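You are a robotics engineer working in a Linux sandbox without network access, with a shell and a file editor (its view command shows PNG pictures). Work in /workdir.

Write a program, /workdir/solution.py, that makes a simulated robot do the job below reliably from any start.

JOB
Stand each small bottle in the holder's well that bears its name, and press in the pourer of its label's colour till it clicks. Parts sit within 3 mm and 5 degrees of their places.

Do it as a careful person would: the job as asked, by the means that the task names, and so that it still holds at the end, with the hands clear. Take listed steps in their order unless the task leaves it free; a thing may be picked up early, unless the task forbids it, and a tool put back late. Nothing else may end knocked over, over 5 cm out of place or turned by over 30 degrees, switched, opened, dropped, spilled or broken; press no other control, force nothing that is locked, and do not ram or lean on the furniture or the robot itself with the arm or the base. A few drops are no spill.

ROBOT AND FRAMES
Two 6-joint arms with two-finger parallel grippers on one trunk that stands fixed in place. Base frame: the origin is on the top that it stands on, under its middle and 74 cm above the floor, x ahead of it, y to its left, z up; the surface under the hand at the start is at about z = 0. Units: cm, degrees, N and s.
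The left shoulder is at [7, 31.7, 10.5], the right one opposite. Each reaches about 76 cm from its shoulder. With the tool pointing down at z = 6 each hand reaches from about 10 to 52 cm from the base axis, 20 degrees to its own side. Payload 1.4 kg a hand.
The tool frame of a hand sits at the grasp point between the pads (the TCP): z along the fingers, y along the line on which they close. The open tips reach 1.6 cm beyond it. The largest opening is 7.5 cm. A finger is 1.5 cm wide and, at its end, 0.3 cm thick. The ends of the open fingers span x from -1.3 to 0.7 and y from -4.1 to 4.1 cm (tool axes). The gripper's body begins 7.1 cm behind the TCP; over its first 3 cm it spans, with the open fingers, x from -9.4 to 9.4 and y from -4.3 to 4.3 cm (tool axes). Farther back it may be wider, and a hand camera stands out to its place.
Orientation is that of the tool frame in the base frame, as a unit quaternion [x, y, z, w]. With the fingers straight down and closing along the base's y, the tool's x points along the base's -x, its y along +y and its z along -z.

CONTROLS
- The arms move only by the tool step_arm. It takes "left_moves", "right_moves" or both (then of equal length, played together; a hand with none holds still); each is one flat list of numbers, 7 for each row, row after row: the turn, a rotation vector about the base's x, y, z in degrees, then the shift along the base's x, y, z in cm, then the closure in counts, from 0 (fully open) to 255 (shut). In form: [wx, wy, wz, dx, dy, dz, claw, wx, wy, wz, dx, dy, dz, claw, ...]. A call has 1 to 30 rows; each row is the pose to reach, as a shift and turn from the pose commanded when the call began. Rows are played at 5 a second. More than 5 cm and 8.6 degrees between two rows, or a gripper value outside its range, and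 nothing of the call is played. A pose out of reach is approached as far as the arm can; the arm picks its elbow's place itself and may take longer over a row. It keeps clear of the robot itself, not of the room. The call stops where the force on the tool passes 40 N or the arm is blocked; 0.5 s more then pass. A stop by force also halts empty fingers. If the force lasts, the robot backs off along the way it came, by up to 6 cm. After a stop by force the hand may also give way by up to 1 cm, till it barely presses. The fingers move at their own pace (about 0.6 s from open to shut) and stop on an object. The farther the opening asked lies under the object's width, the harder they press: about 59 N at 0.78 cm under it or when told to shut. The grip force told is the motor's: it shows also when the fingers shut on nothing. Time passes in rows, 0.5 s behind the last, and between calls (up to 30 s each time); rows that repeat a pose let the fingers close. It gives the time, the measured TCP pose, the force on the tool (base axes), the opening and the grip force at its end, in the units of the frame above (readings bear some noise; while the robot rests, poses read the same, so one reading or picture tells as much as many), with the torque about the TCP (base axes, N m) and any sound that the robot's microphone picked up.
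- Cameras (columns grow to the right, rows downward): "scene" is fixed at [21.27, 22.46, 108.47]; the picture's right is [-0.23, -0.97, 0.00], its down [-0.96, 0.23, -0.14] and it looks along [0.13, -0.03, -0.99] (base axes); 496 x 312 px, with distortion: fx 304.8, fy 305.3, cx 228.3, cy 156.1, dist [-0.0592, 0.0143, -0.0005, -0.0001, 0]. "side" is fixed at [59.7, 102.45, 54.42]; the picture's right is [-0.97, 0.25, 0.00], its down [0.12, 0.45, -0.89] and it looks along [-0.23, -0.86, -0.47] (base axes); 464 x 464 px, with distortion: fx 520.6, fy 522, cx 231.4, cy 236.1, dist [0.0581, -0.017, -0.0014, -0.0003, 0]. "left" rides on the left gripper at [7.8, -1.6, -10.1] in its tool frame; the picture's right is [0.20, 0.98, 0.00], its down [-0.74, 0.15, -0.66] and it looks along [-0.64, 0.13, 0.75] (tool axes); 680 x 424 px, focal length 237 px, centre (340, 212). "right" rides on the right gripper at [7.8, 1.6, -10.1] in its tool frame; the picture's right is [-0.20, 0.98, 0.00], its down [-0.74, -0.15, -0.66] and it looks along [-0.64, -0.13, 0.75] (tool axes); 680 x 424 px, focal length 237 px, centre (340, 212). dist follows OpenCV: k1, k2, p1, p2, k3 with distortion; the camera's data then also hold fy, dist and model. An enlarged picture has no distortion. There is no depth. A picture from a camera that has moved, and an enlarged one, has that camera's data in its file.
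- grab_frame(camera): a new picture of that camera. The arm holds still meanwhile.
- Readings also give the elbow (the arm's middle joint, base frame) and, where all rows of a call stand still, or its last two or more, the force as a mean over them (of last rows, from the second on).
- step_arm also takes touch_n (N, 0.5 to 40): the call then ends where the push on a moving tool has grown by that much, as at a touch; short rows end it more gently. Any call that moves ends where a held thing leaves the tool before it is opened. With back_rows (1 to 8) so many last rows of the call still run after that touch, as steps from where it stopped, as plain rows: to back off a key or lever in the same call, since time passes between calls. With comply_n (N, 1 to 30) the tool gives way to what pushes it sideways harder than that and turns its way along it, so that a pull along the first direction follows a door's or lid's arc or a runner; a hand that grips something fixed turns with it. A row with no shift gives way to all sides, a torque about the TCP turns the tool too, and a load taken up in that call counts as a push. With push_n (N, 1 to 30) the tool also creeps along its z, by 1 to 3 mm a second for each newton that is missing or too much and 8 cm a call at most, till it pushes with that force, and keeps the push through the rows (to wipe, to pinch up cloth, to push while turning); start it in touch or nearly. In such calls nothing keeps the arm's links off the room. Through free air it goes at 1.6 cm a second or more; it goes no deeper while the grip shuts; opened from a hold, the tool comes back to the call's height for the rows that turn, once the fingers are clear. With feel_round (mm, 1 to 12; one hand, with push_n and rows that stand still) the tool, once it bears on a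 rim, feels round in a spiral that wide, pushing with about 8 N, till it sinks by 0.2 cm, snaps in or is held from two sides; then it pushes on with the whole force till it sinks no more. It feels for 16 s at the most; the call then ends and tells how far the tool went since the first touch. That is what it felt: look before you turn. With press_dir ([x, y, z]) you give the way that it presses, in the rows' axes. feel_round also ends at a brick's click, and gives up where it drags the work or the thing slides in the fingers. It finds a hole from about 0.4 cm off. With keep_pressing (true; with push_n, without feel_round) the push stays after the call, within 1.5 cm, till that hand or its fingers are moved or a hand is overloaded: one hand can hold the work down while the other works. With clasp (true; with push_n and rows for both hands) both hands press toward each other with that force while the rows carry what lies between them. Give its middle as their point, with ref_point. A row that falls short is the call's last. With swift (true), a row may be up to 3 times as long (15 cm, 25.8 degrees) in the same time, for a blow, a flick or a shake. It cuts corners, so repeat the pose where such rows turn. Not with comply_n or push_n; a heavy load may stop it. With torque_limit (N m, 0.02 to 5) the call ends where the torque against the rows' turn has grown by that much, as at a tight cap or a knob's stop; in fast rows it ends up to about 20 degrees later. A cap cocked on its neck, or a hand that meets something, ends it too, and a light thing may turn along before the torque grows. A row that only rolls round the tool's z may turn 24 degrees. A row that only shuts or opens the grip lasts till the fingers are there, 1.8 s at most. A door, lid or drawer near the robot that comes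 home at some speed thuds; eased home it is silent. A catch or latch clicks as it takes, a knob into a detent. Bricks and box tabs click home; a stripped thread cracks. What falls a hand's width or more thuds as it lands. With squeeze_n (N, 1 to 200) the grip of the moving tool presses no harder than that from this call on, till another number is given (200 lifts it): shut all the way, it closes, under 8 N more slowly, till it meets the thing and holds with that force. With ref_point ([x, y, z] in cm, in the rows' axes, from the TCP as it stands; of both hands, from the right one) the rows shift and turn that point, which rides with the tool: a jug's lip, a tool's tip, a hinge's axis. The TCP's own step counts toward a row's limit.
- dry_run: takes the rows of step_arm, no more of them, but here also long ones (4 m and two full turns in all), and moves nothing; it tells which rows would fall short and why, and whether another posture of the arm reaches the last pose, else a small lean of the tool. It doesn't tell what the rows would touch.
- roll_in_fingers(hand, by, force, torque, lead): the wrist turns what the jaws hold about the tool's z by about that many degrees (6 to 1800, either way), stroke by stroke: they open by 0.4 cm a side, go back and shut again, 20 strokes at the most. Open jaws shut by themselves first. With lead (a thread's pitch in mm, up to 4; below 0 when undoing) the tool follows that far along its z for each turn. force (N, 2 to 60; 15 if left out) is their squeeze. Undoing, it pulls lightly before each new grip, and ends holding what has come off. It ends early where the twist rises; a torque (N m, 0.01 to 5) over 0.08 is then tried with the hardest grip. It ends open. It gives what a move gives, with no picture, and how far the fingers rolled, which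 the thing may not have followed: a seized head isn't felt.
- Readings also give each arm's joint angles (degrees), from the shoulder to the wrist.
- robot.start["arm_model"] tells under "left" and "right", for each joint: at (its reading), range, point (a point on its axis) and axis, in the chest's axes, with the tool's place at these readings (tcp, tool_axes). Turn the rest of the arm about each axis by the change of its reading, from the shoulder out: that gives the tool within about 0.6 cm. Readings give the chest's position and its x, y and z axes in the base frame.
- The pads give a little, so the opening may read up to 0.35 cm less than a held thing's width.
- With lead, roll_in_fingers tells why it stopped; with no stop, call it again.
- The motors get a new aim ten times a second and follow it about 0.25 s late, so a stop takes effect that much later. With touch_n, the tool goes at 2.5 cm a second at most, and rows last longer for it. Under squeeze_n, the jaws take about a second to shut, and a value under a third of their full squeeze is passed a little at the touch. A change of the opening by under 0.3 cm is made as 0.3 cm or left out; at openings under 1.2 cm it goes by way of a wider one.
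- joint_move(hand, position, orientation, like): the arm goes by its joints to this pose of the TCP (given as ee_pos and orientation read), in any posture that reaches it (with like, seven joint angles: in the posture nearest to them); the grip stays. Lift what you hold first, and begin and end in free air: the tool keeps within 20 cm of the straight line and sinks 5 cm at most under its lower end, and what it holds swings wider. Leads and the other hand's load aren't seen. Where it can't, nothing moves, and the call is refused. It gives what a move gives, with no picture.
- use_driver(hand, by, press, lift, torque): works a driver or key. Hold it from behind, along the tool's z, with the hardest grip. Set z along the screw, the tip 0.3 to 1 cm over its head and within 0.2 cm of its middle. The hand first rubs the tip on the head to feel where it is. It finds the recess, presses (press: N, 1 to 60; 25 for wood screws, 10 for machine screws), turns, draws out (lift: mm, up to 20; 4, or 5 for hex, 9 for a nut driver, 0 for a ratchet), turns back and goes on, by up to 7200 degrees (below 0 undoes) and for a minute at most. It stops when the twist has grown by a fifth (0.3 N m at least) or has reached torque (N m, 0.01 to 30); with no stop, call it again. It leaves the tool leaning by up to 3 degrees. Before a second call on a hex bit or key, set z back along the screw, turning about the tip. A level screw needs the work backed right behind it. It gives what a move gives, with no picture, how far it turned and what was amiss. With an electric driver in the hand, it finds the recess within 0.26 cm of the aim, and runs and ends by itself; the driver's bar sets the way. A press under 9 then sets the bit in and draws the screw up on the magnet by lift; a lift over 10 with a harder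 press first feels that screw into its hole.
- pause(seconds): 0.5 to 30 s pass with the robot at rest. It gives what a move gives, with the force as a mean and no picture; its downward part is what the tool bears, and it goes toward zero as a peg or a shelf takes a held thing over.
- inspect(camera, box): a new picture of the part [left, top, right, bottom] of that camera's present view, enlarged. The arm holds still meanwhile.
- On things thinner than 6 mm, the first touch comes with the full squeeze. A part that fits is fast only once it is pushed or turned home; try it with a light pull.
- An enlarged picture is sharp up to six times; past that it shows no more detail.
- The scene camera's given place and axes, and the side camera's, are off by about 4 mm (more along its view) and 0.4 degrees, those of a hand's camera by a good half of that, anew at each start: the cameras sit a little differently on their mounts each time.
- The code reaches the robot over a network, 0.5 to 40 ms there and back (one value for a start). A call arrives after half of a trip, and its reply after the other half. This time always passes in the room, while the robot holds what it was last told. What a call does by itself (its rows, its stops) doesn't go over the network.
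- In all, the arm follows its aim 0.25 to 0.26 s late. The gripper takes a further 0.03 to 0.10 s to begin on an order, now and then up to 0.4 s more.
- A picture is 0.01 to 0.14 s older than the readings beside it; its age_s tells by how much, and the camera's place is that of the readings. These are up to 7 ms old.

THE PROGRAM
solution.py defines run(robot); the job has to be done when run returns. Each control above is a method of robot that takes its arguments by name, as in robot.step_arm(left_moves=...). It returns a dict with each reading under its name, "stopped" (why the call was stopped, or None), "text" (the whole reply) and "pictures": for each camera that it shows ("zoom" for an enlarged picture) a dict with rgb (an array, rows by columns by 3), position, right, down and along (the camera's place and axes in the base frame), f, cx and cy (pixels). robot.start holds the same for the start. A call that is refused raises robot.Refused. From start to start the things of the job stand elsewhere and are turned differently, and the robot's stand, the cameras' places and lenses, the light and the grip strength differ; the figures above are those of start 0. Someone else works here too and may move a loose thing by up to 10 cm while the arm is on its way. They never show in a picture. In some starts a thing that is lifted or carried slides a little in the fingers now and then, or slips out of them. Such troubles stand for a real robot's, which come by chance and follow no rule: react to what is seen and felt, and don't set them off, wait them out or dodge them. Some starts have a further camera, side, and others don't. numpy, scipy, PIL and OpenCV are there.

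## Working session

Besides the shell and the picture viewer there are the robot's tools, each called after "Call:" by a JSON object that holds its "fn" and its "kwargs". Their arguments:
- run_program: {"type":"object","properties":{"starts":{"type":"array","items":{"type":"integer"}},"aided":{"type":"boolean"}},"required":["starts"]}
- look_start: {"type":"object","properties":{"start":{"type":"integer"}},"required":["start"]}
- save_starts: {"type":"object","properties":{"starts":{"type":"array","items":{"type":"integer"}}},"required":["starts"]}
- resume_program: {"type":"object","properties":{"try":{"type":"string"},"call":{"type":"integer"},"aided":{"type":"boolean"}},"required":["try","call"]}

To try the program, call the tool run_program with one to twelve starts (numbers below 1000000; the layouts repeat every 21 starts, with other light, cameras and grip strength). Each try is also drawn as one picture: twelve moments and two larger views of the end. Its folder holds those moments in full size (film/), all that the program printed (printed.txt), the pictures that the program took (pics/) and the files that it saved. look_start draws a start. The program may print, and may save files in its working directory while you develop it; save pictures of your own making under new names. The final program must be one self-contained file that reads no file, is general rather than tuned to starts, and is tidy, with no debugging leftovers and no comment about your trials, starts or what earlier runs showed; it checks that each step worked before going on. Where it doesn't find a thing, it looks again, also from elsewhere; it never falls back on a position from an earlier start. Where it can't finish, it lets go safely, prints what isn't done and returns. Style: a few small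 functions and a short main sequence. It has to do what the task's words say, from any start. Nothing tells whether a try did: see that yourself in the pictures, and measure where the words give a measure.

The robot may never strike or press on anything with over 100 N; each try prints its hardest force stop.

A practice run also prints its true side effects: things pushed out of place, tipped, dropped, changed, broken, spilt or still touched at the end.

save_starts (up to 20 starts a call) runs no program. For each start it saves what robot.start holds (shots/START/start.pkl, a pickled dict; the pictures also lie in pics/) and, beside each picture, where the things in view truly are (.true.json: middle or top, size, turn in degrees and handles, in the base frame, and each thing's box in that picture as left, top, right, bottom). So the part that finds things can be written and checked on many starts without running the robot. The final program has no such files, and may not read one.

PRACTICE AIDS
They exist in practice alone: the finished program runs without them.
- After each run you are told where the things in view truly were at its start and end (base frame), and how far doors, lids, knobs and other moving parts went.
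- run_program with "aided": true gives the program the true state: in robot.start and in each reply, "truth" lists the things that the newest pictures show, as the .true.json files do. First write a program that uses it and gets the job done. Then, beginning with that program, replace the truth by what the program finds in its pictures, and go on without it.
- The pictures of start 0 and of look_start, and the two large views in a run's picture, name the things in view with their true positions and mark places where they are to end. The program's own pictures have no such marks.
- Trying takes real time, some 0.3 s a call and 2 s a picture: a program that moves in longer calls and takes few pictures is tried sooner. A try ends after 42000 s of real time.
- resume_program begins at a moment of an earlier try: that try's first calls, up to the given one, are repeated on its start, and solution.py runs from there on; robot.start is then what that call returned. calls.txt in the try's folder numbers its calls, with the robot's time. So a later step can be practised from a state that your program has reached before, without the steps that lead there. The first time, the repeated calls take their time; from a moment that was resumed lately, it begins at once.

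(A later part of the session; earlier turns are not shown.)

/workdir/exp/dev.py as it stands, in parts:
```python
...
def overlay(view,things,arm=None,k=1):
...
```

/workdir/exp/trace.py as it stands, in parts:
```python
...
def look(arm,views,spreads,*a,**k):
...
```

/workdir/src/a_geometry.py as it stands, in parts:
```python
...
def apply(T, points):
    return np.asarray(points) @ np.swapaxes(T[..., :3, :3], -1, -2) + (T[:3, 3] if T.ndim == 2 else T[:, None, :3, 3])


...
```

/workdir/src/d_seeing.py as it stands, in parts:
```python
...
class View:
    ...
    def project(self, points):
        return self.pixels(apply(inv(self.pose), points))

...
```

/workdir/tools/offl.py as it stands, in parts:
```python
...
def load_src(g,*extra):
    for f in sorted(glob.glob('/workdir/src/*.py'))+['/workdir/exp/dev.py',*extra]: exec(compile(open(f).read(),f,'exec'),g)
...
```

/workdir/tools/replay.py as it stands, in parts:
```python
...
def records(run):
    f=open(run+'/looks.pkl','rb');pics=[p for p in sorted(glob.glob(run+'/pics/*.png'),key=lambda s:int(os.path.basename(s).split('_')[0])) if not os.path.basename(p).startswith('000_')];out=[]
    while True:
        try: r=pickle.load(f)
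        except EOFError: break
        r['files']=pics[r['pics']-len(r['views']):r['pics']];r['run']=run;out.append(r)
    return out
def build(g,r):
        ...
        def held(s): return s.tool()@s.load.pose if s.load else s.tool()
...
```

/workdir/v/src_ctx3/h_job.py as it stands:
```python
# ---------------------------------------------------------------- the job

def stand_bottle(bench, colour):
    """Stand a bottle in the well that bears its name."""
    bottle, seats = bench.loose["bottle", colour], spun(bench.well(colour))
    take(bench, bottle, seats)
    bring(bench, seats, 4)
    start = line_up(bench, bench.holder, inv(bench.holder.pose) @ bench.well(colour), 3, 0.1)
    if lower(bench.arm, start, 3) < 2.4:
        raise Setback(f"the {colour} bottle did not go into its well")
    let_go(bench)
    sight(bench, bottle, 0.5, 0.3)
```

```bash
cd /workdir; cat src/e_looking.py src/f_bench.py
```

```text
# ---------------------------------------------------------------- looking

def box_round(view, point, radius):
    """The box in a whole picture that holds a ball, moved in from the picture's borders."""
    local = apply(inv(view.pose), point)
    half = np.clip(radius * view.f[0] * norm(local) / local[2] ** 2 / view.size[1], 1 / 12, 0.49) * view.size
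    middle = np.clip(view.pixels(local), half, view.size - half)
    return [int(b) for b in (*(middle - half), *(middle + half))]


def hand_views(arm, *balls):
    """The hand camera's whole picture, and an enlarged one of each ball (point, radius)."""
    views = [View(arm.robot.grab_frame(camera=arm.hand)["pictures"][arm.hand])]
    views[0].pose = arm.tool() @ arm.lens
    for point, radius in balls:
        box = box_round(views[0], point, radius)
        views.append(View(arm.robot.inspect(camera=arm.hand, box=box)["pictures"]["zoom"]))
        views[-1].pose = views[0].pose
    return views


def look(arm, views, spreads, hand_spread, reach, last=0.1):
    """Correct the hand's pose, and those of things, by the hand camera's views.

    spreads tells for each thing how far it may be off (None: not at all); for the load, in the tool's axes.
    Gives the shares of each thing's outlines that were seen, and the covariance of the hand's pose.
    """
    things, tool = list(spreads), arm.tool()
    loose = [thing for thing in things if spreads[thing] is not None]

    def changed(x):
        changes = dict(zip(loose, x[6:].reshape(-1, 6)))
        return {thing: moved(thing, changes[thing]) if thing in changes else thing.pose for thing in things}

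    def arrange(x):
        hand = nudged(tool, x[:6])
        return [hand @ arm.lens] * len(views), [hand @ T if t is arm.load else T for t, T in changed(x).items()]

    spread = np.concatenate([np.repeat(hand_spread, 3)] + [spreads[thing] for thing in loose])
    x, covariance, shares = fit_outlines(views, things, arrange, spread, narrowing(reach, last))
    for thing, T in changed(x).items():
        thing.pose = T
    arm.drift = arm.drift @ inv(tool) @ nudged(tool, x[:6])
    for view in views:
        view.pose = arm.tool() @ arm.lens
    return dict(zip(things, shares)), covariance[:6, :6]


def leaning(place, heading, lean, roll=0, sideways=0):
    """A tool pose whose fingers point down, swung toward a heading by lean."""
    return (pose(place, heading * UP) @ pose(turn=(0, -lean, 0)) @ pose(turn=(sideways, 0, 0))
            @ pose(turn=roll * UP) @ pose(turn=(0, 180, 0)))


def lookout(arm, heading, reach=16, height=24, lean=24, roll=0, sideways=0):
    """Joint angles that hold the hand above everything on the table."""
    place = apply(pose([*arm.base[:2, 3], 0], heading * UP), (reach, 0, height))
    return arm.solve(leaning(place, heading, lean, roll, sideways))


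def find_holder(views):
    probes = [(x + dx, -4.65, HOLDER_TOP, colour, 1) for x, colour in zip(WELLS, COLOURS) for dx in (-3, 0, 3)]
    probes += [(x, y, HOLDER_TOP, "wood", 0.3) for x in (-16.5, -8.5, 0, 8.5, 16.5) for y in (-2, 0.5, 3)]
    probes += [(x, -1, HOLDER_TOP, colour, -1) for x, colour in zip(WELLS, COLOURS) if colour != "orange"]
    return Thing("holder", scan(views, probes, range(-180, 1, 3)), COLOURS)


def find_leaflet(views, holder):
    heights = [(15.1 * share, 26.5 * share) for share in (0.06, 0.3, 0.6)]
    probes = [(x, y, z, "paper", 1) for x in (-19.5, -10, 0, 10, 19.5) for y, z in heights]
    probes += [(x, y, z, "paper", -1) for x in (-22.5, 22.5) for y, z in heights]
    probes += [(x, -1.5, 0, "paper", -1) for x in (-19.5, -10, 0, 10, 19.5)]
    facing = np.degrees(np.arctan2(holder.pose[1, 0], holder.pose[0, 0]))
    leaflet = Thing("leaflet", scan(views, probes, facing + np.arange(-45, 46, 3)))
    locate(views, leaflet, (2, 2, 0.3, 0.3, 0.3, 4), 2, 0.4)
    return leaflet


def fit_errors(arm, views, sightings):
    """Fit the camera's place on the hand to the fingers in its views, and the arm's errors to its sightings."""
    lens = arm.lens
    x = fit_outlines(views, [Thing("fingers", pose())], lambda x: ([nudged(lens, x)] * len(views), [pose()]),
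                     [0.25] * 6, narrowing(0.7, 0.12))[0]
    arm.lens, arm.drift = nudged(lens, x * [1, 1, 1, 0, 0, 0]), np.eye(4)
    spread = np.repeat([2.5, 2.5, 0.8, 0.12, 0.3], 3)

    def misses(x):
        arm.errors = x * spread
        return np.concatenate([x] + [firmness @ gap(arm.tool(q), camera @ inv(arm.lens))
                                     for q, camera, firmness in sightings])

    arm.errors = least_squares(misses, np.zeros(15), loss="soft_l1", f_scale=3).x * spread


def calibrate(arm, holder, things):
    """Find the arm's errors by looking at the holder from several postures."""
    middle = holder.pose[:3, 3]
    heading, reach = heading_of(arm, middle), norm((middle - arm.base[:3, 3])[:2])
    views, sightings = [], []
    for turn, nearer, lean, roll, sideways in ((0, 12, 24, 0, 0), (20, 4, 25, -80, 0), (15, 8, 30, -30, -30),
                                               (0, 14, 50, 0, 0), (-15, 8, 30, 30, 30), (-20, 4, 25, 80, 0)):
        goal = lookout(arm, heading + turn, max(reach - nearer, 18), 22, lean, roll, sideways)
        if arm.clearance(goal[None], things, FULL_OPENING)[0] > 1.5:
            travel(arm, goal, things)
            views += hand_views(arm)
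            look(arm, views[-1:], {holder: None}, (1.5, 4), 3, 0.5)
            shares, covariance = look(arm, views[-1:], {holder: None}, (1.5, 4), 0.6, 0.2)
            if shares[holder].sum() > 3:
                firmness = np.linalg.cholesky(inv(covariance + np.diag(np.repeat([0.05, 0.15], 3) ** 2))).T
                sightings.append((arm.q, views[-1].pose, firmness))
            fit_errors(arm, views, sightings)
    if len(sightings) < 3:
        raise Setback("the hand camera does not show the holder")


class Bench:
    """The arm that does the work, and what is known of the things round it."""

    def __init__(self, robot):
        self.robot, self.overview = robot, View(robot.start["pictures"]["scene"])
        self.holder = find_holder([self.overview])
        arms = [Arm(robot, hand) for hand in ("left", "right")]
        self.arm, idle = sorted(arms, key=lambda arm: norm(arm.base[:2, 3] - self.holder.pose[:2, 3]))
        self.fixed = [Thing("pole", pose()), Thing("arm", pose([*idle.base[:2, 3], 0], idle.q[0] * UP))]
        self.scene_error, self.loose = 0, {}

    def around(self, *but):
        """All that is in the way."""
        return [t for t in (TABLE, *self.fixed, *self.loose.values()) if t not in but and t is not self.arm.load]

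    def well(self, colour):
        """The pose of a bottle that stands in the well with its name."""
        return self.holder.pose @ pose((WELLS[COLOURS.index(colour)], 0, WELL_FLOOR))

    def full_wells(self):
        """The bottles that are yet to stand in the wells, as they will."""
        return [Thing("bottle", self.well(c), c) for c in COLOURS if not self.placed(self.loose.get(("bottle", c)))]

    def in_well(self, thing, colours=COLOURS):
        return any(norm((thing.middle() - self.well(colour)[:3, 3])[:2]) < WELL_RADIUS for colour in colours)

    def placed(self, thing):
        """Whether a bottle stands in its well, or a pourer's cork is in its bottle."""
        if thing is None or thing is self.arm.load or thing.kind == "block":
            return False
        home = self.well(thing.colour) @ (SEAT if thing.kind == "pourer" else pose())
        x, y, z = (thing.pose - home)[:3, 3]
        return np.hypot(x, y) < 1 and abs(z) < 1.7 and tilt(thing.pose) < 25

    def clicked(self, pourer):
        return any(norm((spot - self.well(pourer.colour)[:3, 3])[:2]) < 4 for spot in self.arm.clicks)

    def from_above(self, point, radius):
        view = View(self.robot.inspect(camera="scene", box=box_round(self.overview, point, radius))["pictures"]["zoom"])
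        view.pose = raised(view.pose, -self.scene_error)
        return view

    def prepare(self):
        """Swing the arm aside, find the holder and the leaflet, and learn the arm's errors."""
        arm, here = self.arm, self.arm.tool()[:3, 3]
        arm.glide(arm.tool(lookout(arm, heading_of(arm, here), norm((here - arm.base[:3, 3])[:2]), lean=28)), 3)
        for aside in (-70, 45, -100):
            travel(arm, lookout(arm, heading_of(arm, self.holder.pose[:3, 3]) + arm.side * aside), [CROWD, *self.fixed])
            whole = [View(self.robot.grab_frame(camera="scene")["pictures"]["scene"])]
            self.holder = holder = find_holder(whole)
            views = [self.from_above(apply(holder.pose, (x, -1, 3)), 9) for x in (-8, 8)]
            locate(views, holder, (2, 2, 1, 0.01, 0.01, 4), 1.5, 0.3)
            if locate(views, holder, (2, 2, 1, 0.01, 0.01, 4), 0.3, 0.12)[:, ::3].max(0).min() > 0.5:
                self.scene_error, holder.pose[2, 3] = holder.pose[2, 3], 0
                self.fixed += [holder, find_leaflet(whole, holder)]
                return calibrate(arm, holder, [CROWD, *self.around()])
        raise Setback("the holder with its four names was not found")

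    def tour(self, shift):
        """Views of the whole work area: from the hand all round, and from above while the arm is aside."""
        arm, things, views = self.arm, [CROWD, *self.around()], []
        heading = heading_of(arm, self.holder.pose[:3, 3]) + shift
        for turn, reach, roll in ((-10, 28, -80), (-60, 28, 80), (-45, 16, 0), (0, 17, 0), (45, 16, 0),
                                  (60, 28, -80), (10, 28, 80)):
            goals = np.array([lookout(arm, heading + share * turn, reach + more, roll=roll)
                              for share in (1, 0.8, 0.6) for more in (0, -5, 5)])
            free = arm.clearance(goals, things, FULL_OPENING) > 2
            if free.any():
                travel(arm, goals[free.argmax()], things)
                views += hand_views(arm)
                look(arm, views[-1:], {self.holder: None}, (0.2, 0.4), 0.8, 0.25)
                arm.drift = np.eye(4)
            if abs(turn) == 45:
                opposite = pose([*arm.base[:2, 3], 0], (heading - 0.7 * turn) * UP)
                views += [self.from_above(apply(opposite, (r, 0, 0)), 19) for r in (22, 48)]
        return views

    def survey(self, doubted=None):
        """Find all things anew that are not known to be in place; look again from elsewhere while one is missing."""
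        views, places = [], GRID[norm(GRID - self.arm.base[:3, 3], axis=-1) < 80]
        kept = {key: thing for key, thing in self.loose.items() if thing is not doubted and self.placed(thing)}
        for shift in (0, 18, -18):
            views += self.tour(shift)
            self.loose = {}
            for kind, colour in [("block", None), *itertools.product(("bottle", "pourer"), COLOURS)]:
                thing, sureness = kept.get((kind, colour)), np.inf
                if not thing:
                    thing, sureness = SPOTTERS[kind](views, colour, places, self.around(TABLE))
                if sureness > 1:
                    self.loose[kind, colour] = thing
            if len(self.loose) == 9:
                break
```

```bash
cd /workdir; cat src/g_moves.py src/h_job.py
```

```text
# ---------------------------------------------------------------- taking and setting down

BACK = {"bottle": 8, "pourer": 6}  # how far the hand stands off before and after a hold
WEIGHT = {"bottle": 3, "pourer": 0.2}
MARGINS = {"bottle": (1.05,), "pourer": (1.1, 0.6, 0.3)}  # between an open finger and the thing

# A way to hold a thing: a round part's pose in the thing's frame and in the tool's, its width, and a cost.
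Grip = namedtuple("Grip", "part held width cost")


def pourer_grips(part, depth, width, cost, rolls=(0, 180)):
    """At a roll of 0 the camera is on the cork's side."""
    return [Grip(part, pose(depth * UP) @ inv(leaning((0, 0, 0), 0, lean, roll)), width, cost + abs(lean - 70) / 40)
            for roll in rolls for lean in (70, 30, 40, 50, 60, 80, 90, 100, 110, 120, 130)]


BOTTLE_GRIPS = [Grip(pose(height * UP), inv(leaning((0, 0, 0), 0, lean)), width, cost + abs(lean - 28) / 40)
                for height, width, cost in ((6.6, 5.4, 0), (11, 2.5, 2)) for lean in (28, 12, 20, 36, 44, 52, 60, 68)]
CORK_IN_SIGHT = pourer_grips(pose(COLLAR * UP), 0.6, 3, 0, [0]) + pourer_grips(pose(COLLAR * UP), 1.1, 3, 1, [0])
POURER_GRIPS = (CORK_IN_SIGHT + pourer_grips(pose(COLLAR * UP), 0.6, 3, 0, [180])
                + pourer_grips(pose(COLLAR * UP), 1.1, 3, 1, [180]) + pourer_grips(pose(0.9 * UP), 1.0, 1.5, 2)
                + pourer_grips(pose((0.25, 0, 5.2), (0, 16, 0)), 0.9, 0.7, 4)
                + pourer_grips(pose((0.8, 0, 6.6), (0, 28, 0)), 1.0, 0.6, 4.5)
                + pourer_grips(pose((0.8, 0, 6.6), (0, 28, 0)), 1.3, 0.6, 9))
ASTRIDE = [Grip(pose(6.1 * UP), pose((0, aside, 0)) @ inv(leaning((0, 0, 0), 0, lean, roll)), 1.2 + 2 * abs(aside),
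                abs(lean - 10) / 5 + 4 * abs(aside))  # the tips are 1 cm over the collar
           for aside in (0, -0.55, 0.55) for lean in (4, 10, 16, 22, 28) for roll in range(-90, 91, 30)]
Grasp = namedtuple("Grasp", "cost grip tool opening", defaults=(np.inf, None, None, None))


def spun(T, angles=range(0, 360, 10)):
    """Poses of a round thing turned about its axis; at 0 its x points as far down as it can."""
    y = unit(np.cross(T[:3, 2], [0.02, 0, -1]))
    return pose(T[:3, 3], np.c_[np.cross(y, T[:3, 2]), y, T[:3, 2]]) @ np.array([pose(turn=a * UP) for a in angles])


def appraise(arm, tools, kind, opening, things):
    """A cost for each tool pose at which the hand is to take or leave a thing; infinite where it cannot."""
    ways = [tools @ pose(-back * UP) for back in (0, 1, 3, BACK[kind])] + [raised(tools, 2), raised(tools, 4)]
    qs = np.array([arm.solve(way) for way in ways])
    costs, able = np.full(len(tools), np.inf), (slack(qs) > -2).all(0) & (np.abs(qs - qs[0]).max((0, 2)) < 50)
    able[able] = arm.clearance(qs[0, able], [TABLE], opening) > 0.15
    if able.any():
        qs = qs[:, able]
        room = arm.clearance(qs.reshape(-1, 6), things, opening).reshape(len(ways), -1).min(0)
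        strain = (2 * ramp(slack(qs[0]), 12, 0) + 4 * ramp(slack(qs).min(0), 6, -2)
                  + (qs[0, :, 4] / 50) ** 2 + (qs[0, :, 5] / 120) ** 2)
        costs[able] = np.where(room > -0.25, 1.5 * ramp(room, 2, 0) + 8 * ramp(room, 0.5, -0.25) + strain, np.inf)
    return costs


def choose_grasp(arm, thing, grips, others, destinations=None, inertia=0):
    """The best way to take a thing so that it can be left at one of the destinations.

    inertia is the cost of turning the hand away from where it stands.
    """
    best, margins = Grasp(), MARGINS[thing.kind]
    for grip in sorted(grips, key=lambda grip: grip.cost):
        if grip.cost >= best.cost:
            break
        tools = spun(thing.pose @ grip.part) @ inv(grip.held)
        tools = tools[arm.clearance(arm.solve(tools), [thing], grip.width + 2 * margins[-1]) > 0.05]
        if not len(tools):
            continue
        costs = np.array([appraise(arm, tools, thing.kind, grip.width + 2 * m, others) + 0.5 / m for m in margins])
        costs += inertia * (np.degrees(Rotation.from_matrix((inv(arm.tool()) @ tools)[:, :3, :3]).magnitude()) > 15)
        margin, tool = np.unravel_index(costs.argmin(), costs.shape)
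        cost, held = grip.cost + costs.min(), inv(tools[tool]) @ thing.pose
        if cost < best.cost and destinations is not None:
            cost += appraise(arm, destinations @ inv(held), thing.kind, grip.width + 2, others).min()
        if cost < best.cost:
            best = Grasp(cost, grip, tools[tool], grip.width + 2 * margins[margin])
    return best


def rest_on(holder, pourer, view):
    """A picture tells depth poorly: shift a pourer along the view, and tip it, till it is out of the wood."""
    points, radii = np.r_[SPOUT, [0.6 * UP]], np.r_[SPOUT_RADII[:, 0], 0.7]
    ray = unit(view.pose[:3, 3] - pourer.middle())

    def changed(x):
        return moved(pourer, np.r_[0.3 * x[0] * ray, 4 * np.cross(ray, x[1:])])

    def misses(x):
        return np.r_[x, 20 * np.minimum(distance(holder, apply(changed(x), points)) - radii, 0)]

    pourer.pose = changed(least_squares(misses, np.zeros(4)).x)


def sight(bench, thing, spread):
    """Look at a thing from close by, and correct its pose, its neighbours' and the hand's; gives the views."""
    arm, spreads, expected = bench.arm, {bench.holder: None}, thing.pose
    for other in bench.loose.values():
        if distance(other, thing.middle()) < 6:
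            spreads[other] = (0.3, 0.3, 0.03, 0.1, 0.1, 2)
    for spread in (spread, spread if expected[2, 3] > 5 else 2):
        if thing.kind == "bottle":
            spreads[thing] = (spread, spread, 0.03, 0.5, 0.5, 0.1)
        elif thing.middle()[2] < 2:
            spreads[thing] = (spread, spread, 0.03, 0.5, 0.5, 10 * spread)
        elif bench.placed(thing):
            spreads[thing] = (0.1, 0.1, 0.4, 5, 5, 0.1)
        else:
            spreads[thing] = (spread, spread, spread, 3, 3, 0.1 + tilt(thing.pose) / 10)
        views = hand_views(arm, (thing.middle(), spread + (6.5 if thing.kind == "bottle" else 4.5)))
        if look(arm, views, spreads, (0.25, 0.4), 1.5 * spread)[0][thing][:, 0].max() > 0.3:
            if thing.kind == "pourer":
                rest_on(bench.holder, thing, views[0])
            return views
        thing.pose = expected
    raise Setback(f"the {thing} is not where it was")


def reach_for(bench, thing, grips, destinations=None):
    """Put the open fingers round a thing, looking at it again on the way; gives the grip."""
    arm, stand_off = bench.arm, pose(-BACK[thing.kind] * UP)
    for attempt in range(5):
        _, grip, tool, opening = choose_grasp(arm, thing, grips, bench.around(thing, TABLE), destinations, attempt)
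        if not grip:
            raise NoWay(f"there is no way to reach the {thing}")
        arm.grip(opening)
        miss = gap(arm.tool(), tool @ stand_off)
        if attempt and norm(miss[:3]) < 3 and norm(miss[3:]) < 16:
            break
        travel(arm, arm.solve(tool @ stand_off), bench.around())
        views = sight(bench, thing, 0.7)
        if thing.kind == "pourer":
            turn_spout(views, thing)
    else:
        raise Setback(f"the hand found no good stand at the {thing}")
    arm.glide(tool @ pose(-2.5 * UP), 1.2)
    arm.settle(tool @ pose(-2.5 * UP), 0.25, 2)
    sight(bench, thing, 0.3)
    planned, tool = tool, aligned(tool @ grip.held, thing.pose @ grip.part) @ inv(grip.held)
    if norm(gap(planned, tool) * [1, 1, 1, 0.1, 0.1, 0.1]) > 1.3:
        raise Setback(f"the {thing} has moved")
    tight = opening - grip.width < 2
    for back in (2.5, 1.7, 0.9, 0) if tight else (2.5, 0):
        arm.settle(tool @ pose(-back * UP), 0.1 if tight else 0.2, 4)
    return grip


def take(bench, thing, grips, destinations):
    """Grip a thing and lift it."""
    arm = bench.arm
    grip = reach_for(bench, thing, grips, destinations)
    arm.grip(0)
    if arm.opening < 0.2 or abs(arm.opening - grip.width) > 0.6:
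        raise Setback(f"the fingers missed the {thing}")
    thing.pose = inv(arm.tool()) @ thing.pose
    thing.pose[1, 3] -= (thing.pose @ grip.part)[1, 3]
    arm.load, arm.burden = thing, WEIGHT[thing.kind]
    arm.glide(raised(arm.tool(), 4), 1)


def bring(bench, destinations, height):
    """Bring the load to hover over the best of the destinations, and give that one."""
    arm, load = bench.arm, bench.arm.load
    costs = appraise(arm, raised(destinations, 0.4) @ inv(load.pose), load.kind, arm.opening + 2, bench.around(TABLE))
    costs += 5 * destinations[:, 2, 3] + norm((destinations - arm.held())[:, :2, 3], axis=1) / 40
    if not np.isfinite(costs.min()):
        raise Setback(f"the {load} cannot be brought to its place as it is held")
    goal = raised(destinations[costs.argmin()], height) @ inv(load.pose)
    if load.kind == "bottle":
        carry(arm, goal, bench.around())
    else:
        travel(arm, arm.solve(goal), bench.around())
    return destinations[costs.argmin()]


def watch(bench, host, reach):
    """See how the load lies in the fingers, and where it is to go in."""
    arm, load = bench.arm, bench.arm.load
    spreads = {bench.holder: None, load: (0.3, 0.05, 0.3, 1.5, 4, 1.5)}
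    if host:
        spreads.setdefault(host, (0.1, 0.1, 0.02, 0.3, 0.3, 0.01))
    views = hand_views(arm, (apply(arm.held(), 5 * UP), 7) if load.kind == "bottle" else (arm.held()[:3, 3], 5))
    if host and host.kind == "bottle":
        bench.top = bench.from_above(apply(host.pose, MOUTH * UP), 8)
    shares = look(arm, views, spreads, (0.3, 0.5), reach)[0]
    if min(shares[thing].max() for thing in (load, host or load)) < 0.3:
        raise Setback(f"the {load} or its place is not seen")


def line_up(bench, host, hover, within):
    """Hold the load at a pose in the host's frame, as the camera shows it; gives that pose in the base frame."""
    arm = bench.arm
    for attempt in range(6):
        watch(bench, host, 0.4 if attempt else 1.0)
        goal = aligned(arm.held(), host.pose @ hover)
        miss = gap(arm.held(), goal)
        if attempt and norm(miss * [1, 1, 0.3, 0.04, 0.04, 0]) < within * (1 + attempt / 4):
            break
        if norm(miss[:3]) > 0.7:
            arm.glide(goal @ inv(arm.load.pose), 1)
        arm.settle(goal, 0.7 * within, 4)
    return goal


def lower(arm, start, depth):
    """Lower the load from the pose start till it bears on something; gives how far it went."""
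    for down in np.arange(0.4, depth + 1.3, 0.4):
        arm.settle(raised(start, -down), 0, 1, 0)
        gone = (start - arm.held())[2, 3]
        if gone > depth or down - gone > 0.7:
            break
    return gone


def let_go(bench, place):
    """Open the fingers, draw the hand back and see that the load stays at its place."""
    arm, load = bench.arm, bench.arm.load
    arm.bear(arm.q, 0)
    load.pose, arm.load = aligned(arm.held(), place), None
    arm.grip(min(arm.opening + 2.2, FULL_OPENING))
    arm.glide(arm.tool() @ pose(-BACK[load.kind] * UP))
    sight(bench, load, 0.5)


def free_places(bench, thing):
    """Poses in which a thing can be left on the table and be taken again with ease."""
    arm, others = bench.arm, bench.around(thing, TABLE) + bench.full_wells()
    rest, grip = (pose(), BOTTLE_GRIPS[0]) if thing.kind == "bottle" else (LYING, CORK_IN_SIGHT[0])
    spots = apply(bench.holder.pose, cuboid(range(-39, 40, 3), range(-21, 16, 3), [0]))
    ahead = unit((spots - arm.base[:3, 3])[:, :2]) @ unit((bench.holder.pose - arm.base)[:2, 3])
    spots = spots[(ahead > 0.35) & (norm(spots, axis=1) > 19)]
    room = np.min([distance(other, spots + UP) for other in others], 0)
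    poses = np.array([pose(spot, (heading_of(arm, spot) + yaw) * UP) @ rest for spot in spots for yaw in (-85, 0, 85)])
    costs = appraise(arm, poses @ grip.part @ inv(grip.held), thing.kind, grip.width + 2.2, others).reshape(-1, 3)
    costs += np.where(room > 4.5, 5 * ramp(room, 10, 4) + norm(spots - thing.pose[:3, 3], axis=1) / 40, np.inf)[:, None]
    best = [3 * spot + way for way in range(3) for spot in np.argsort(costs[:, way])[:6] if costs[spot, way] < np.inf]
    if not best:
        raise NoWay("there is no free place on the table")
    return np.concatenate([spun(T, range(0, 360, 15)) for T in poses[best]])


# ---------------------------------------------------------------- the job

def set_aside(bench, thing):
    """Leave a thing at a free place on the table."""
    arm, places = bench.arm, free_places(bench, thing)
    if not arm.load:
        take(bench, thing, BOTTLE_GRIPS if thing.kind == "bottle" else POURER_GRIPS, places)
    place = bring(bench, np.concatenate([raised(places, drop) for drop in (0, 0.8, 1.6)]), 3)
    watch(bench, None, 1.0)
    start = aligned(arm.held(), raised(place, 1))
    arm.glide(start @ inv(thing.pose), 1)
    lower(arm, start, 0.8)
    thing.votes = 0
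    let_go(bench, raised(place, places[0, 2, 3] - place[2, 3]))


def stand(bench, bottle):
    """Stand a bottle in the well that bears its name."""
    well = bench.well(bottle.colour)
    take(bench, bottle, BOTTLE_GRIPS, spun(well))
    bring(bench, spun(well), 4)
    start = line_up(bench, bench.holder, inv(bench.holder.pose) @ raised(well, 3), 0.1)
    if lower(bench.arm, start, 3) < 2.4:
        raise Setback(f"the {bottle} did not go into its well")
    let_go(bench, well)


def insert(bench, pourer):
    """Put a pourer's cork into its bottle. The camera is least sure along its view, so that is where it feels."""
    arm, bottle = bench.arm, bench.loose["bottle", pourer.colour]
    bottle.pose = bench.well(bottle.colour)
    take(bench, pourer, CORK_IN_SIGHT, spun(bottle.pose @ SEAT))
    bring(bench, spun(bottle.pose @ SEAT), CORK + 2)
    along = unit(apply(inv(bottle.pose) @ arm.tool(), arm.lens[:3, 3]) * [-1, -1, 0])
    for offset in (0, 0.25, -0.25, 0.5, -0.5):
        start = line_up(bench, bottle, pose((MOUTH + 0.4) * UP + offset * along), 0.08)
        if lower(arm, start, CORK + 0.2) > 1.1:
            return let_go(bench, raised(bottle.pose @ SEAT, 0.1))
        arm.glide(raised(start, 0.3) @ inv(pourer.pose), 0.5)
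    raise Setback(f"the {pourer} did not go into its bottle")


def press(bench, pourer):
    """Press on a pourer's collar, on both sides of its spout, a little harder each time till it clicks."""
    arm, seat = bench.arm, bench.loose["bottle", pourer.colour].pose @ SEAT
    grip = reach_for(bench, pourer, ASTRIDE)
    arm.grip(grip.width + 0.2)
    touch = pose(apply(seat, 5.1 * UP), arm.tool()[:3, :3]) @ pose(-grip.held[:3, 3])
    arm.glide(touch, 0.5)
    q = arm.solve(raised(touch, -0.2))
    for force in range(6, 43, 4):
        arm.bear(q, force)
        if bench.clicked(pourer):
            break
    arm.bear(q, 0)
    pourer.pose = aligned(pourer.pose, seat)
    arm.glide(raised(touch, 1))
    arm.grip(grip.width + 2.2)
    arm.glide(arm.tool() @ pose(-5 * UP))
    if not bench.clicked(pourer):
        raise Setback(f"the {pourer} did not click")
    sight(bench, pourer, 0.4)


def awkward(bench, pourer):
    """Whether a pourer is in a well, or is much better set aside than taken straight to its bottle."""
    arm, others, seats = bench.arm, bench.around(pourer, TABLE), spun(bench.well(pourer.colour) @ SEAT)
    if bench.in_well(pourer):
        return True
    straight = choose_grasp(arm, pourer, CORK_IN_SIGHT, others + bench.full_wells(), seats).cost
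    return straight > 5 and straight >= choose_grasp(arm, pourer, POURER_GRIPS, others).cost + 4


def open_steps(bench):
    """The steps that are worth trying now, the most fitting first."""
    parts = [thing for thing in bench.loose.values() if thing.kind != "block"]
    astray = [thing for thing in parts if not bench.placed(thing)]
    for thing in astray:
        if awkward(bench, thing) if thing.kind == "pourer" else bench.in_well(thing):
            yield set_aside, thing
    for thing in parts:
        if thing not in astray:
            if thing.kind == "pourer" and not bench.clicked(thing):
                yield press, thing
            continue
        if thing.kind == "bottle" and not any(bench.in_well(other, [thing.colour]) for other in astray):
            yield stand, thing
        if thing.kind == "pourer" and bench.placed(bench.loose.get(("bottle", thing.colour))):
            yield insert, thing
        for other in sorted(astray, key=lambda other: distance(other, thing.middle()))[1:]:
            if distance(other, thing.middle()) < 8:
                yield set_aside, other


def back_out(bench):
    """Leave what is still held at a free place, or at least on what is under it, and draw the open hand back."""
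    arm = bench.arm
    if arm.load and arm.opening > 0.2 and "left the tool" not in str(arm.reply["stopped"]):
        with suppress(Setback):
            arm.glide(raised(arm.tool(), 2.5), 1)
        for _ in range(2):
            with suppress(Setback):
                if arm.load:
                    return set_aside(bench, arm.load)
        with suppress(Setback):
            if arm.load and arm.opening > 0.2:
                lower(arm, arm.held(), 20)
    if arm.load:
        arm.load.pose, arm.load = arm.held(), None
    with suppress(Setback):
        arm.bear(arm.q, 0)
        arm.grip(min(arm.opening + 3.5, FULL_OPENING))
        for _ in range(2):
            arm.glide(arm.tool() @ pose(-3 * UP))


def recover(bench, doubted):
    """After a setback: get the hand empty and clear, and look at everything anew."""
    for _ in range(3):
        back_out(bench)
        with suppress(Setback):
            return bench.survey(doubted)
    raise Setback("the hand cannot get clear to look round")


def advance(bench, tries):
    """Do the first open step that can be done; tells whether there was one."""
    for step, thing in open_steps(bench):
        if tries[step, str(thing)] < 5:
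            try:
                step(bench, thing)
            except NoWay:
                continue
            except Setback as setback:
                print(f"Setback: {setback}.")
                recover(bench, thing)
            tries[step, str(thing)] += 1
            return True
    return False


def work(bench):
    tries = Counter()
    while advance(bench, tries):
        pass
    travel(bench.arm, lookout(bench.arm, heading_of(bench.arm, bench.holder.pose[:3, 3])), bench.around())


def report(bench):
    for colour in COLOURS:
        bottle, pourer = (bench.loose.get((kind, colour)) for kind in ("bottle", "pourer"))
        if not bench.placed(bottle):
            print(f"Not done: the {colour} bottle is not in its well.")
        if not (bench.placed(pourer) and bench.clicked(pourer)):
            print(f"Not done: the {colour} pourer has not clicked into its bottle.")


def run(robot):
    bench = Bench(robot)
    try:
        bench.prepare()
        bench.survey()
        work(bench)
    except Setback as setback:
        print(f"Stopped: {setback}.")
    report(bench)
```

```bash
cd /workdir; cat tools/replay.py; cat exp/t25.py; cat exp/t26.py; cat exp/trace.py; cat exp/dev.py; cat tools/sum.sh tools/seg.sh; ls runs; du -sh runs; df -h . | tail -1
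```

```text
import pickle,glob,os,cv2,numpy as np
def records(run):
    f=open(run+'/looks.pkl','rb');pics=[p for p in sorted(glob.glob(run+'/pics/*.png'),key=lambda s:int(os.path.basename(s).split('_')[0])) if not os.path.basename(p).startswith('000_')];out=[]
    while True:
        try: r=pickle.load(f)
        except EOFError: break
        r['files']=pics[r['pics']-len(r['views']):r['pics']];r['run']=run;out.append(r)
    return out
def build(g,r):
    vs=[]
    for d,f in zip(r['views'],r['files']):
        v=g['View'].__new__(g['View']);v.__dict__.update(d);v.rgb=cv2.imread(f)[...,::-1].astype(np.float32)/255;v.blurred={};vs.append(v)
    class A:
        lens=r['lens'];drift=np.eye(4);load=None;opening=r['opening']
        def tool(s): return r['tool']@s.drift
        def held(s): return s.tool()@s.load.pose if s.load else s.tool()
    a=A();sp={}
    for k,p,c,s,l in r['things']:
        t=g['Thing'](k,p.copy(),c);sp[t]=s
        if l: a.load=t
    return a,vs,sp
def centre(g,a,t):
    return g['apply'](a.held() if t is a.load else t.pose,(0,0,4.0 if t.kind=='pourer' else 5.9))
from tools.offl import *
from tools.replay import *
load_src(globals());G=globals()
for run in sorted(glob.glob('runs/029_*')):
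  if not os.path.exists(run+'/looks.pkl'): continue
  R=records(run);print('##',run,len(R));last=-9;n=0
  for r in R:
    if len(r['views'])<3: continue
    first=r['id']!=last+1;last=r['id']
    if not first: continue
    a,vs,sp=build(G,r);T=true_things(r);b=[t for t in sp if t.kind=='bottle'][0];p=a.load
    if ('pourer',p.colour) not in T or ('bottle',p.colour) not in T: print('no truth');continue
    tr=np.array(T['pourer',p.colour]['centre'])-T['bottle',p.colour]['centre'];ax=a.tool()[:3,2]*[1,1,0];M=np.array([unit(ax),np.cross(UP,unit(ax)),UP])
    e0=M@(centre(G,a,p)-centre(G,a,b)-tr);sh=look(a,vs[:2],sp,*r['args'])[0];e1=M@(centre(G,a,p)-centre(G,a,b)-tr)
    print(r['id'],p.colour,'lean %.0f'%(180-tilt(a.tool())),'prior',e0,'fit',e1,'tilt %.0f true %d'%(tilt(a.held()),T['pourer',p.colour]['tilt']),sh[p].max(0))
from tools.offl import *
from tools.replay import *
load_src(globals());G=globals()
pick={44:(51,68,77),47:(80,88),48:(61,125),50:(560,),51:(128,138),52:(248,),53:(146,163,265)};ims=[];tops=[]
for s,ids in pick.items():
  R={r['id']:r for r in records(f'runs/029_start{s}')}
  for i in ids:
    a,vs,sp=build(G,R[i+1] if i+1 in R and len(R[i+1]['views'])==3 else R[i]);c=vs[1].project(apply(a.held(),(0,0,.3))).astype(int)
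    im=(vs[1].rgb[...,::-1]*255).astype(np.uint8);im=cv2.getRectSubPix(im,(210,330),(float(c[0]),float(c[1])));ims.append(im)
    c=vs[2].project(apply(a.held(),(0,0,.3)));k=vs[2].f[0]/1800;im=cv2.getRectSubPix((vs[2].rgb[...,::-1]*255).astype(np.uint8),(int(160*k),int(160*k)),(float(c[0]),float(c[1])));ims[-1]=np.vstack([ims[-1],cv2.resize(im,(210,210),interpolation=cv2.INTER_CUBIC)])
cv2.imwrite('v/m.png',np.vstack([np.hstack(ims[:7]),np.hstack(ims[7:])]))
LOG=open('log.txt','w');LOOKS=open('looks.pkl','wb')
def log(*a): print(*a,file=LOG,flush=True)
_look=look
def look(arm,views,spreads,*a,**k):
    import sys;fr=sys._getframe(1);bench=fr.f_locals.get('bench')
    if len(views)>1:
        top=bench.__dict__.pop('top',None)
        pickle.dump(dict(id=COUNT[0],by=fr.f_code.co_name,pics=arm.robot.pics,tool=arm.tool(),lens=arm.lens,q=arm.q,opening=arm.opening,views=[{k:v for k,v in w.__dict__.items() if k not in('rgb','blurred')} for w in views+([top] if top else [])],
           things=[(t.kind,t.pose,t.colour,spreads[t],t is arm.load) for t in spreads],args=a,truth=arm.robot.truth),LOOKS);LOOKS.flush()
    d0=arm.tool();p0={t:t.pose for t in spreads};sh,cov=_look(arm,views,spreads,*a,**k)
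    log(f' look d{COUNT[0]:03d} hand',gap(d0,arm.tool()),*[f'| {t.kind[0]}{t.colour[0] if t.kind in("bottle","pourer") else ""} {sh[t].max(0)[:3] if t.kind!="holder" else sh[t].sum().round(1)} {gap(p0[t],t.pose) if spreads[t] is not None and spreads[t][3]>.15 else ""}' for t in spreads])
    if len(views)>1: dump('look',views[-1:],list(spreads),arm)
    else: COUNT[0]+=1
    return sh,cov
_play=Arm.play
def play(arm,aims,**k):
    try: _play(arm,aims,**k)
    finally:
        r=arm.reply;extra={k:v for k,v in r.items() if not k.startswith(('left_','right_','chest')) and k not in('text','pictures','truth','t') and v and 'allow' not in k}
        log(f'{arm.robot.n} t={r["t"]} n{len(aims)} held',arm.held()[:3,3],'aim-q',arm.aim-arm.q,'F',arm.force,'op',arm.opening,extra or '')
Arm.play=play
def traced(f,keep=False):
    def g(*a,**k):
        t=time.time();log('>>',f.__name__,*[x for x in a if isinstance(x,Thing)])
        if keep: save(a[0],f.__name__)
        try: r=f(*a,**k)
        except Setback as e: log('!!',f.__name__,e);raise
        log('<<',f.__name__,f'{time.time()-t:.1f}s',r if np.isscalar(r) else (r.width,r.cost) if isinstance(r,Grip) else '');return r
    g.__name__=f.__name__
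    return g
for n_ in ('reach_for','take','bring','line_up','lower','let_go','calibrate'): globals()[n_]=traced(globals()[n_])
for n_ in ('set_aside','stand','insert','press','back_out'): globals()[n_]=traced(globals()[n_],True)
_survey=Bench.survey
def survey(b,*a):
    t=time.time();_survey(b,*a);log(f'== survey {time.time()-t:.0f}s',*[f'| {x} {x.middle().round(1)} {tilt(x.pose):.0f}' for x in b.loose.values()])
Bench.survey=survey
_run=run
def run(robot):
    t=time.time();robot=Counting(robot)
    try:
        if 'STATE' in globals():
            b=restore(robot,STATE);robot.n=RESUME;globals().get('resumed',work)(b)
        else: _run(robot)
    except Exception as e:
        import traceback;log(traceback.format_exc());print('CRASH',repr(e))
    finally: log(f'== end {time.time()-t:.0f}s {robot.n} calls')
# ---- dev helpers
import time, pickle, os
np.set_printoptions(precision=2,suppress=True,linewidth=170)
NAMES=dict(zip(('spiced','peach','basil','cacao'),COLOURS))
COUNT=[0]
def overlay(view,things,arm=None,k=1):
    im=cv2.resize((view.rgb[...,::-1]**.75*255).astype(np.uint8),None,fx=k,fy=k)
    for t in things:
        T=arm.tool()@t.pose if arm is not None and t is arm.load else t.pose
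        for X,*_ in outlines(t):
            L=apply(inv(view.pose)@T,X)
            if L[:,2].min()<1: continue
            h=cv2.convexHull(((view.pixels(L)+.5)*k-.5).astype(np.float32))[:,0]
            for a,b in zip(h,np.roll(h,-1,0)):
                if np.abs(a).max()<5000 and np.abs(b).max()<5000:
                    for u in np.arange(0,1,6/max(norm(b-a),6)): cv2.circle(im,tuple(np.rint(a+u*(b-a)).astype(int)),0,(0,255,255),-1)
    return im
def dump(tag,views,things,arm=None):
    for i,v in enumerate(views):
        cv2.imwrite(f'd{COUNT[0]:03d}_{tag}_{i}.jpg',overlay(v,things,arm))
    COUNT[0]+=1
def true_things(reply):
    out={}
    for t in reply['truth']:
        n=t['name'].split()
        if n[-1]=='bottle': out['bottle',NAMES[n[0]]]=t
        elif n[-1]=='pourer': out['pourer',n[0]]=t
        else: out[n[-1],None]=t
    return out
def tell(arm,tag):
    r=arm.reply
    extra={k:v for k,v in r.items() if not k.startswith(('left_','right_','chest')) and k not in('text','pictures','truth','t','stopped') and 'allow' not in k}
    print(f'{tag:14s} t={r["t"]} tool',arm.tool()[:3,3],'aim-q',arm.aim-arm.q,'F',arm.force,'open',arm.opening,extra or '')
class Counting:
    def __init__(s,r): s.r=r;s.n=0;s.pics=0;s.truth=None;s.start=r.start;s.Refused=r.Refused;s.log=[]
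    def __getattr__(s,k):
        f=getattr(s.r,k)
        def g(**kw):
            s.n+=1;s.pics+=k in('grab_frame','inspect');rep=f(**kw)
            if 'truth' in rep: s.truth=rep['truth']
            return rep
        return g
def save(bench,tag):
    r=bench.robot;bench.robot=bench.arm.robot=None;o=bench.overview;bench.overview=freeze([o])[0];rep=bench.arm.reply;bench.arm.reply={k:v for k,v in rep.items() if k!='pictures'}
    plain=lambda t:(t.kind,t.pose,t.colour)
    d=dict(arm={k:v for k,v in bench.arm.__dict__.items() if k!='load'},load=bench.arm.load and (bench.arm.load.kind,bench.arm.load.colour),fixed=[plain(t) for t in bench.fixed],loose={k:plain(t) for k,t in bench.loose.items()},
       rest={k:v for k,v in bench.__dict__.items() if k not in('arm','fixed','loose','holder','top')})
    pickle.dump(d,open(f'state{r.n}.pkl','wb'));bench.robot=bench.arm.robot=r;bench.overview=o
    globals().get('log',print)('saved',r.n,tag)
def restore(robot,f):
    d=pickle.load(open(f,'rb')) if isinstance(f,str) else pickle.loads(f);b=Bench.__new__(Bench);b.__dict__.update(d['rest']);b.robot=robot
    v=View.__new__(View);v.__dict__.update(b.overview);v.rgb=v.rgb.astype(np.float32)/255;b.overview=v
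    b.arm=Arm.__new__(Arm);b.arm.__dict__.update(d['arm']);b.arm.robot=robot
    b.fixed=[Thing(*t) for t in d['fixed']];b.holder=[t for t in b.fixed if t.kind=='holder'][0];b.loose={k:Thing(*t) for k,t in d['loose'].items()};b.arm.load=d['load'] and b.loose[d['load']]
    return b
def freeze(views):
    return [dict(v.__dict__,rgb=(v.rgb*255+.5).astype(np.uint8),blurred={}) for v in views]
#!/bin/bash
# sum.sh run... : one line per step
for d in "$@"; do echo "#### $d"; grep '^>> \(set_aside\|stand\|insert\|press\|back_out\)\|^!! \(set_aside\|stand\|insert\|press\|back_out\)\|^<< lower\|^== \|heard' $d/log.txt | sed 's/^<< lower [0-9.]*s \(.\{4\}\).*/ \1/; s/^== survey \([0-9]*s\).*/ [survey \1]/; s/^[0-9].*heard.: \(.*\)}/ \1/; s/^!! [a-z_]* / !!/; s/ pourer/P/g; s/ bottle/B/g' | cut -c1-110 | tr -d '\n' | sed 's/>>/ |/g'; echo; done
#!/bin/bash
# seg.sh run 'start pattern' nth lines
n=$(grep -n "^>> $2" $1/log.txt | sed -n "${3:-1}p" | cut -d: -f1)
tail -n +$n $1/log.txt | grep -v '^saved\|^<< [a-z_]* [0-9.]*s $' | head -${4:-60} | sed 's/ aim-q \[[^]]*\]//; s/  */ /g; s/\[ /[/g' | cut -c1-${5:-200}
028_start0
028_start1
028_start15
028_start16
029_start44
029_start45
029_start47
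029_start48
029_start50
029_start51
029_start52
029_start53
2.3G	runs
/dev/vda        252G  4.0G   78G   5% /
```

```bash
cd /workdir; cat tools/offl.py; time python3 - < exp/t25.py; python3 - < exp/t26.py; ls exp tools
```

```text
import glob,pickle,json
from tools.util import *
def load_src(g,*extra):
    for f in sorted(glob.glob('/workdir/src/*.py'))+['/workdir/exp/dev.py',*extra]: exec(compile(open(f).read(),f,'exec'),g)
def thaw(g,ds):
    out=[]
    for d in ds:
        v=g['View'].__new__(g['View']);v.__dict__.update(d);v.rgb=d['rgb'].astype(np.float32)/255;v.blurred={};out.append(v)
    return out
def load_survey(g,f):
    d=pickle.load(open(f,'rb'));vs=thaw(g,d['views']);th=[g['Thing'](*t) for t in d['things']]
    sc=[v for v in vs if v.pose[2,3]>80];h=g['Thing']('holder',th[0].pose,th[0].colour);g['locate'](sc,h,(1,1,1,.01,.01,.01),.6,.15)
    for v in sc: v.pose[:3,3]-=h.pose[:3,3]-th[0].pose[:3,3]
    s=int(f.split('start')[-1].split('/')[0]);s=28 if s%21==7 else s%21
    T=g['true_things']({'truth':[x for f in glob.glob(f'shots/{s}/pics/*.true.json') for x in json.load(open(f))['things']]})
    return d,vs,th,T
def crops(g,vs,x,r=6,n=160,extra=()):
    out=[]
    for v in vs:
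        p=g['apply'](x.pose,(0,0,4));L=g['apply'](np.linalg.inv(v.pose),p);uv=v.project(p)
        if L[2]<3 or not v.holds(uv): continue
        k=n/2/(r*v.f[0]/L[2]);M=np.array([[k,0,n/2-k*uv[0]],[0,k,n/2-k*uv[1]]])
        im=cv2.warpAffine((v.rgb[...,::-1]**.75*255).astype(np.uint8),M,(n,n),flags=cv2.INTER_CUBIC)
        for X,*_ in g['outlines'](x)+list(extra):
            h=cv2.convexHull((v.project(g['apply'](x.pose,X))@M[:,:2].T+M[:,2]).astype(np.float32))[:,0]
            for a,b in zip(h,np.roll(h,-1,0)):
                for u in np.arange(0,1,5/max(np.linalg.norm(b-a),5)): cv2.circle(im,tuple(np.rint(a+u*(b-a)).astype(int)),0,(0,255,255),-1)
        if x.kind=='pourer':
            for u in v.project(g['apply'](x.pose,g['SPOUT']))@M[:,:2].T+M[:,2]: cv2.circle(im,tuple(np.rint(u).astype(int)),1,(255,0,255),-1)
        out.append(im)
    return out
## runs/029_start44 66
51 blue lean 78 prior [-0.3  -0.06 -0.24] fit [-0.12 -0.16 -0.12] tilt 2 true 1 [0.8  0.86]
59 orange lean 60 prior [ 0.22 -0.25 -0.13] fit [-0.16 -0.18  0.06] tilt 4 true 2 [0.64 1.  ]
68 green lean 71 prior [-0.08  0.19 -0.1 ] fit [-1.06  0.01 -0.05] tilt 13 true 2 [0.46 0.9 ]
77 red lean 71 prior [-0.03  0.17 -0.01] fit [-0.96  0.06 -0.04] tilt 12 true 2 [0.44 0.9 ]
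## runs/029_start45 0
## runs/029_start47 84
70 blue lean 80 prior [-0.19 -0.02  0.09] fit [-0.07 -0.13  0.01] tilt 3 true 2 [0.76 0.86]
80 orange lean 69 prior [-0.08 -0.2   0.38] fit [-0.65  0.03  0.09] tilt 9 true 0 [0.59 0.9 ]
88 green lean 70 prior [-0.19 -0.13  0.16] fit [-1.11 -0.06  0.05] tilt 13 true 0 [0.5  0.73]
102 red lean 70 prior [-0.31 -0.13  0.  ] fit [-0.91  0.22  0.06] tilt 10 true 2 [0.49 0.9 ]
## runs/029_start48 236
53 blue lean 80 prior [ 0.14 -0.22  0.14] fit [-0.12 -0.07  0.08] tilt 1 true 1 [0.7  0.79]
61 orange lean 70 prior [-0.05 -0.17 -0.08] fit [-0.84  0.02  0.05] tilt 11 true 3 [0.35 0.83]
79 green lean 67 prior [ 0.   -0.29  0.01] fit [0.03 0.05 0.33] tilt 4 true 6 [0.67 0.72]
125 green lean 72 prior [-0.12 -0.16 -0.12] fit [-0.56  0.06  0.  ] tilt 11 true 1 [0.5  0.77]
163 green lean 73 prior [-0.07 -0.22 -0.09] fit [-0.45 -0.01  0.04] tilt 10 true 3 [0.5  0.89]
211 green lean 73 prior [-0.01 -0.13 -0.15] fit [-0.52  0.07 -0.02] tilt 11 true 2 [0.5  0.85]
252 green lean 72 prior [ 0.01 -0.13 -0.02] fit [-0.3   0.1   0.07] tilt 10 true 3 [0.5  0.93]
293 red lean 70 prior [ 0.03 -0.19 -0.12] fit [-0.56  0.18  0.09] tilt 9 true 4 [0.42 0.93]
## runs/029_start50 279
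560 green lean 69 prior [-0.13 -0.08  0.16] fit [-0.64  0.11  0.11] tilt 11 true 9 [0.74 0.91]
609 green lean 69 prior [-0.19 -0.05  0.06] fit [-0.51  0.09  0.14] tilt 11 true 9 [0.66 0.97]
657 green lean 70 prior [-0.19  0.01  0.11] fit [-0.56  0.14  0.1 ] tilt 12 true 9 [0.74 0.99]
705 green lean 71 prior [-0.21 -0.02  0.08] fit [-0.75  0.12  0.07] tilt 12 true 9 [0.65 1.  ]
## runs/029_start51 78
87 blue lean 61 prior [ 0.16 -0.    0.26] fit [-0.35 -0.02  0.07] tilt 4 true 1 [0.87 0.83]
97 orange lean 69 prior [0.19 0.07 2.64] fit [0.06 0.1  2.49] tilt 3 true 179 [0.54 0.27]
119 orange lean 70 prior [ 0.07 -0.09  0.21] fit [-0.11  0.1   0.03] tilt 0 true 1 [0.36 0.9 ]
128 green lean 78 prior [-0.29  0.01  0.12] fit [-0.12  0.09 -0.02] tilt 1 true 1 [0.24 0.61]
138 red lean 70 prior [-0.26 -0.44 -0.07] fit [-1.15  0.01 -0.08] tilt 12 true 1 [0.5 0.9]
## runs/029_start52 89
95 blue lean 69 prior [-0.11 -0.04  0.2 ] fit [-0.34  0.01  0.26] tilt 10 true 1 [0.81 0.68]
248 blue lean 69 prior [-0.21 -0.08  0.19] fit [-0.92  0.09 -0.03] tilt 9 true 1 [0.81 0.93]
261 red lean 79 prior [-0.14 -0.09 -0.11] fit [-0.08 -0.01 -0.14] tilt 2 true 1 [0.39 0.67]
## runs/029_start53 166
146 orange lean 67 prior [-0.4   0.66  0.52] fit [-0.32 -0.46  0.12] tilt 7 true 1 [0.57 1.  ]
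163 orange lean 65 prior [-0.32 -0.5   0.25] fit [-0.02  0.    0.08] tilt 6 true 11 [0.02 0.85]
204 orange lean 69 prior [-0.43  0.17  0.1 ] fit [-0.98  0.1   0.01] tilt 11 true 5 [0.44 0.97]
255 orange lean 79 prior [-0.14 -0.24  0.02] fit [-0.05 -0.04  0.02] tilt 1 true 0 [0.26 0.73]
265 green lean 78 prior [-0.22 -0.19  0.03] fit [ 0.01 -0.    0.03] tilt 2 true 1 [0.23 0.63]
275 red lean 78 prior [-0.25 -0.05 -0.1 ] fit [-0.1   0.06 -0.01] tilt 1 true 1 [0.19 0.94]
exp:
dev.py
e1.py
e2.py
e3.py
e4.py
e5.py
e6.py
e7.py
e8.py
e9.py
lib0.py
setup.py
state.py
t1.py
t10.py
t11.py
t12.py
t13.py
t14.py
t15.py
t16.py
t17.py
t18.py
t19.py
t2.py
t20.py
t21.py
t22.py
t23.py
t24.py
t25.py
t26.py
t3.py
t4.py
t5.py
t6.py
t7.py
t8.py
t9.py
trace.py
vis0.py

tools:
build.sh
embed.py
kin0.py
mont.py
offl.py
replay.py
seg.sh
sub.py
sum.sh
util.py
real	0m5.424s
user	0m5.411s
sys	0m0.117s
```

```bash
cd /workdir; cat > exp/t27.py <<'E'
from tools.offl import *
from tools.replay import *
load_src(globals());G=globals()
pick={44:(51,68,77),47:(80,88),48:(61,),50:(560,),52:(248,)};ims=[]
for s,ids in pick.items():
  R={r['id']:r for r in records(f'runs/029_start{s}')}
  for i in ids:
    r=R[i];a,vs,sp=build(G,r);c=vs[1].project(apply(a.held(),(0,0,1.6)))
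    look(a,vs[:2],sp,*r['args'])
    im=overlay(vs[1],list(sp),a,2)
    ims.append(cv2.getRectSubPix(im,(400,480),(float(2*c[0]),float(2*c[1]))))
cv2.imwrite('v/m.png',np.vstack([np.hstack(ims[:4]),np.hstack(ims[4:])]))
E
python3 - < exp/t27.py
```

```text
(no output)
```

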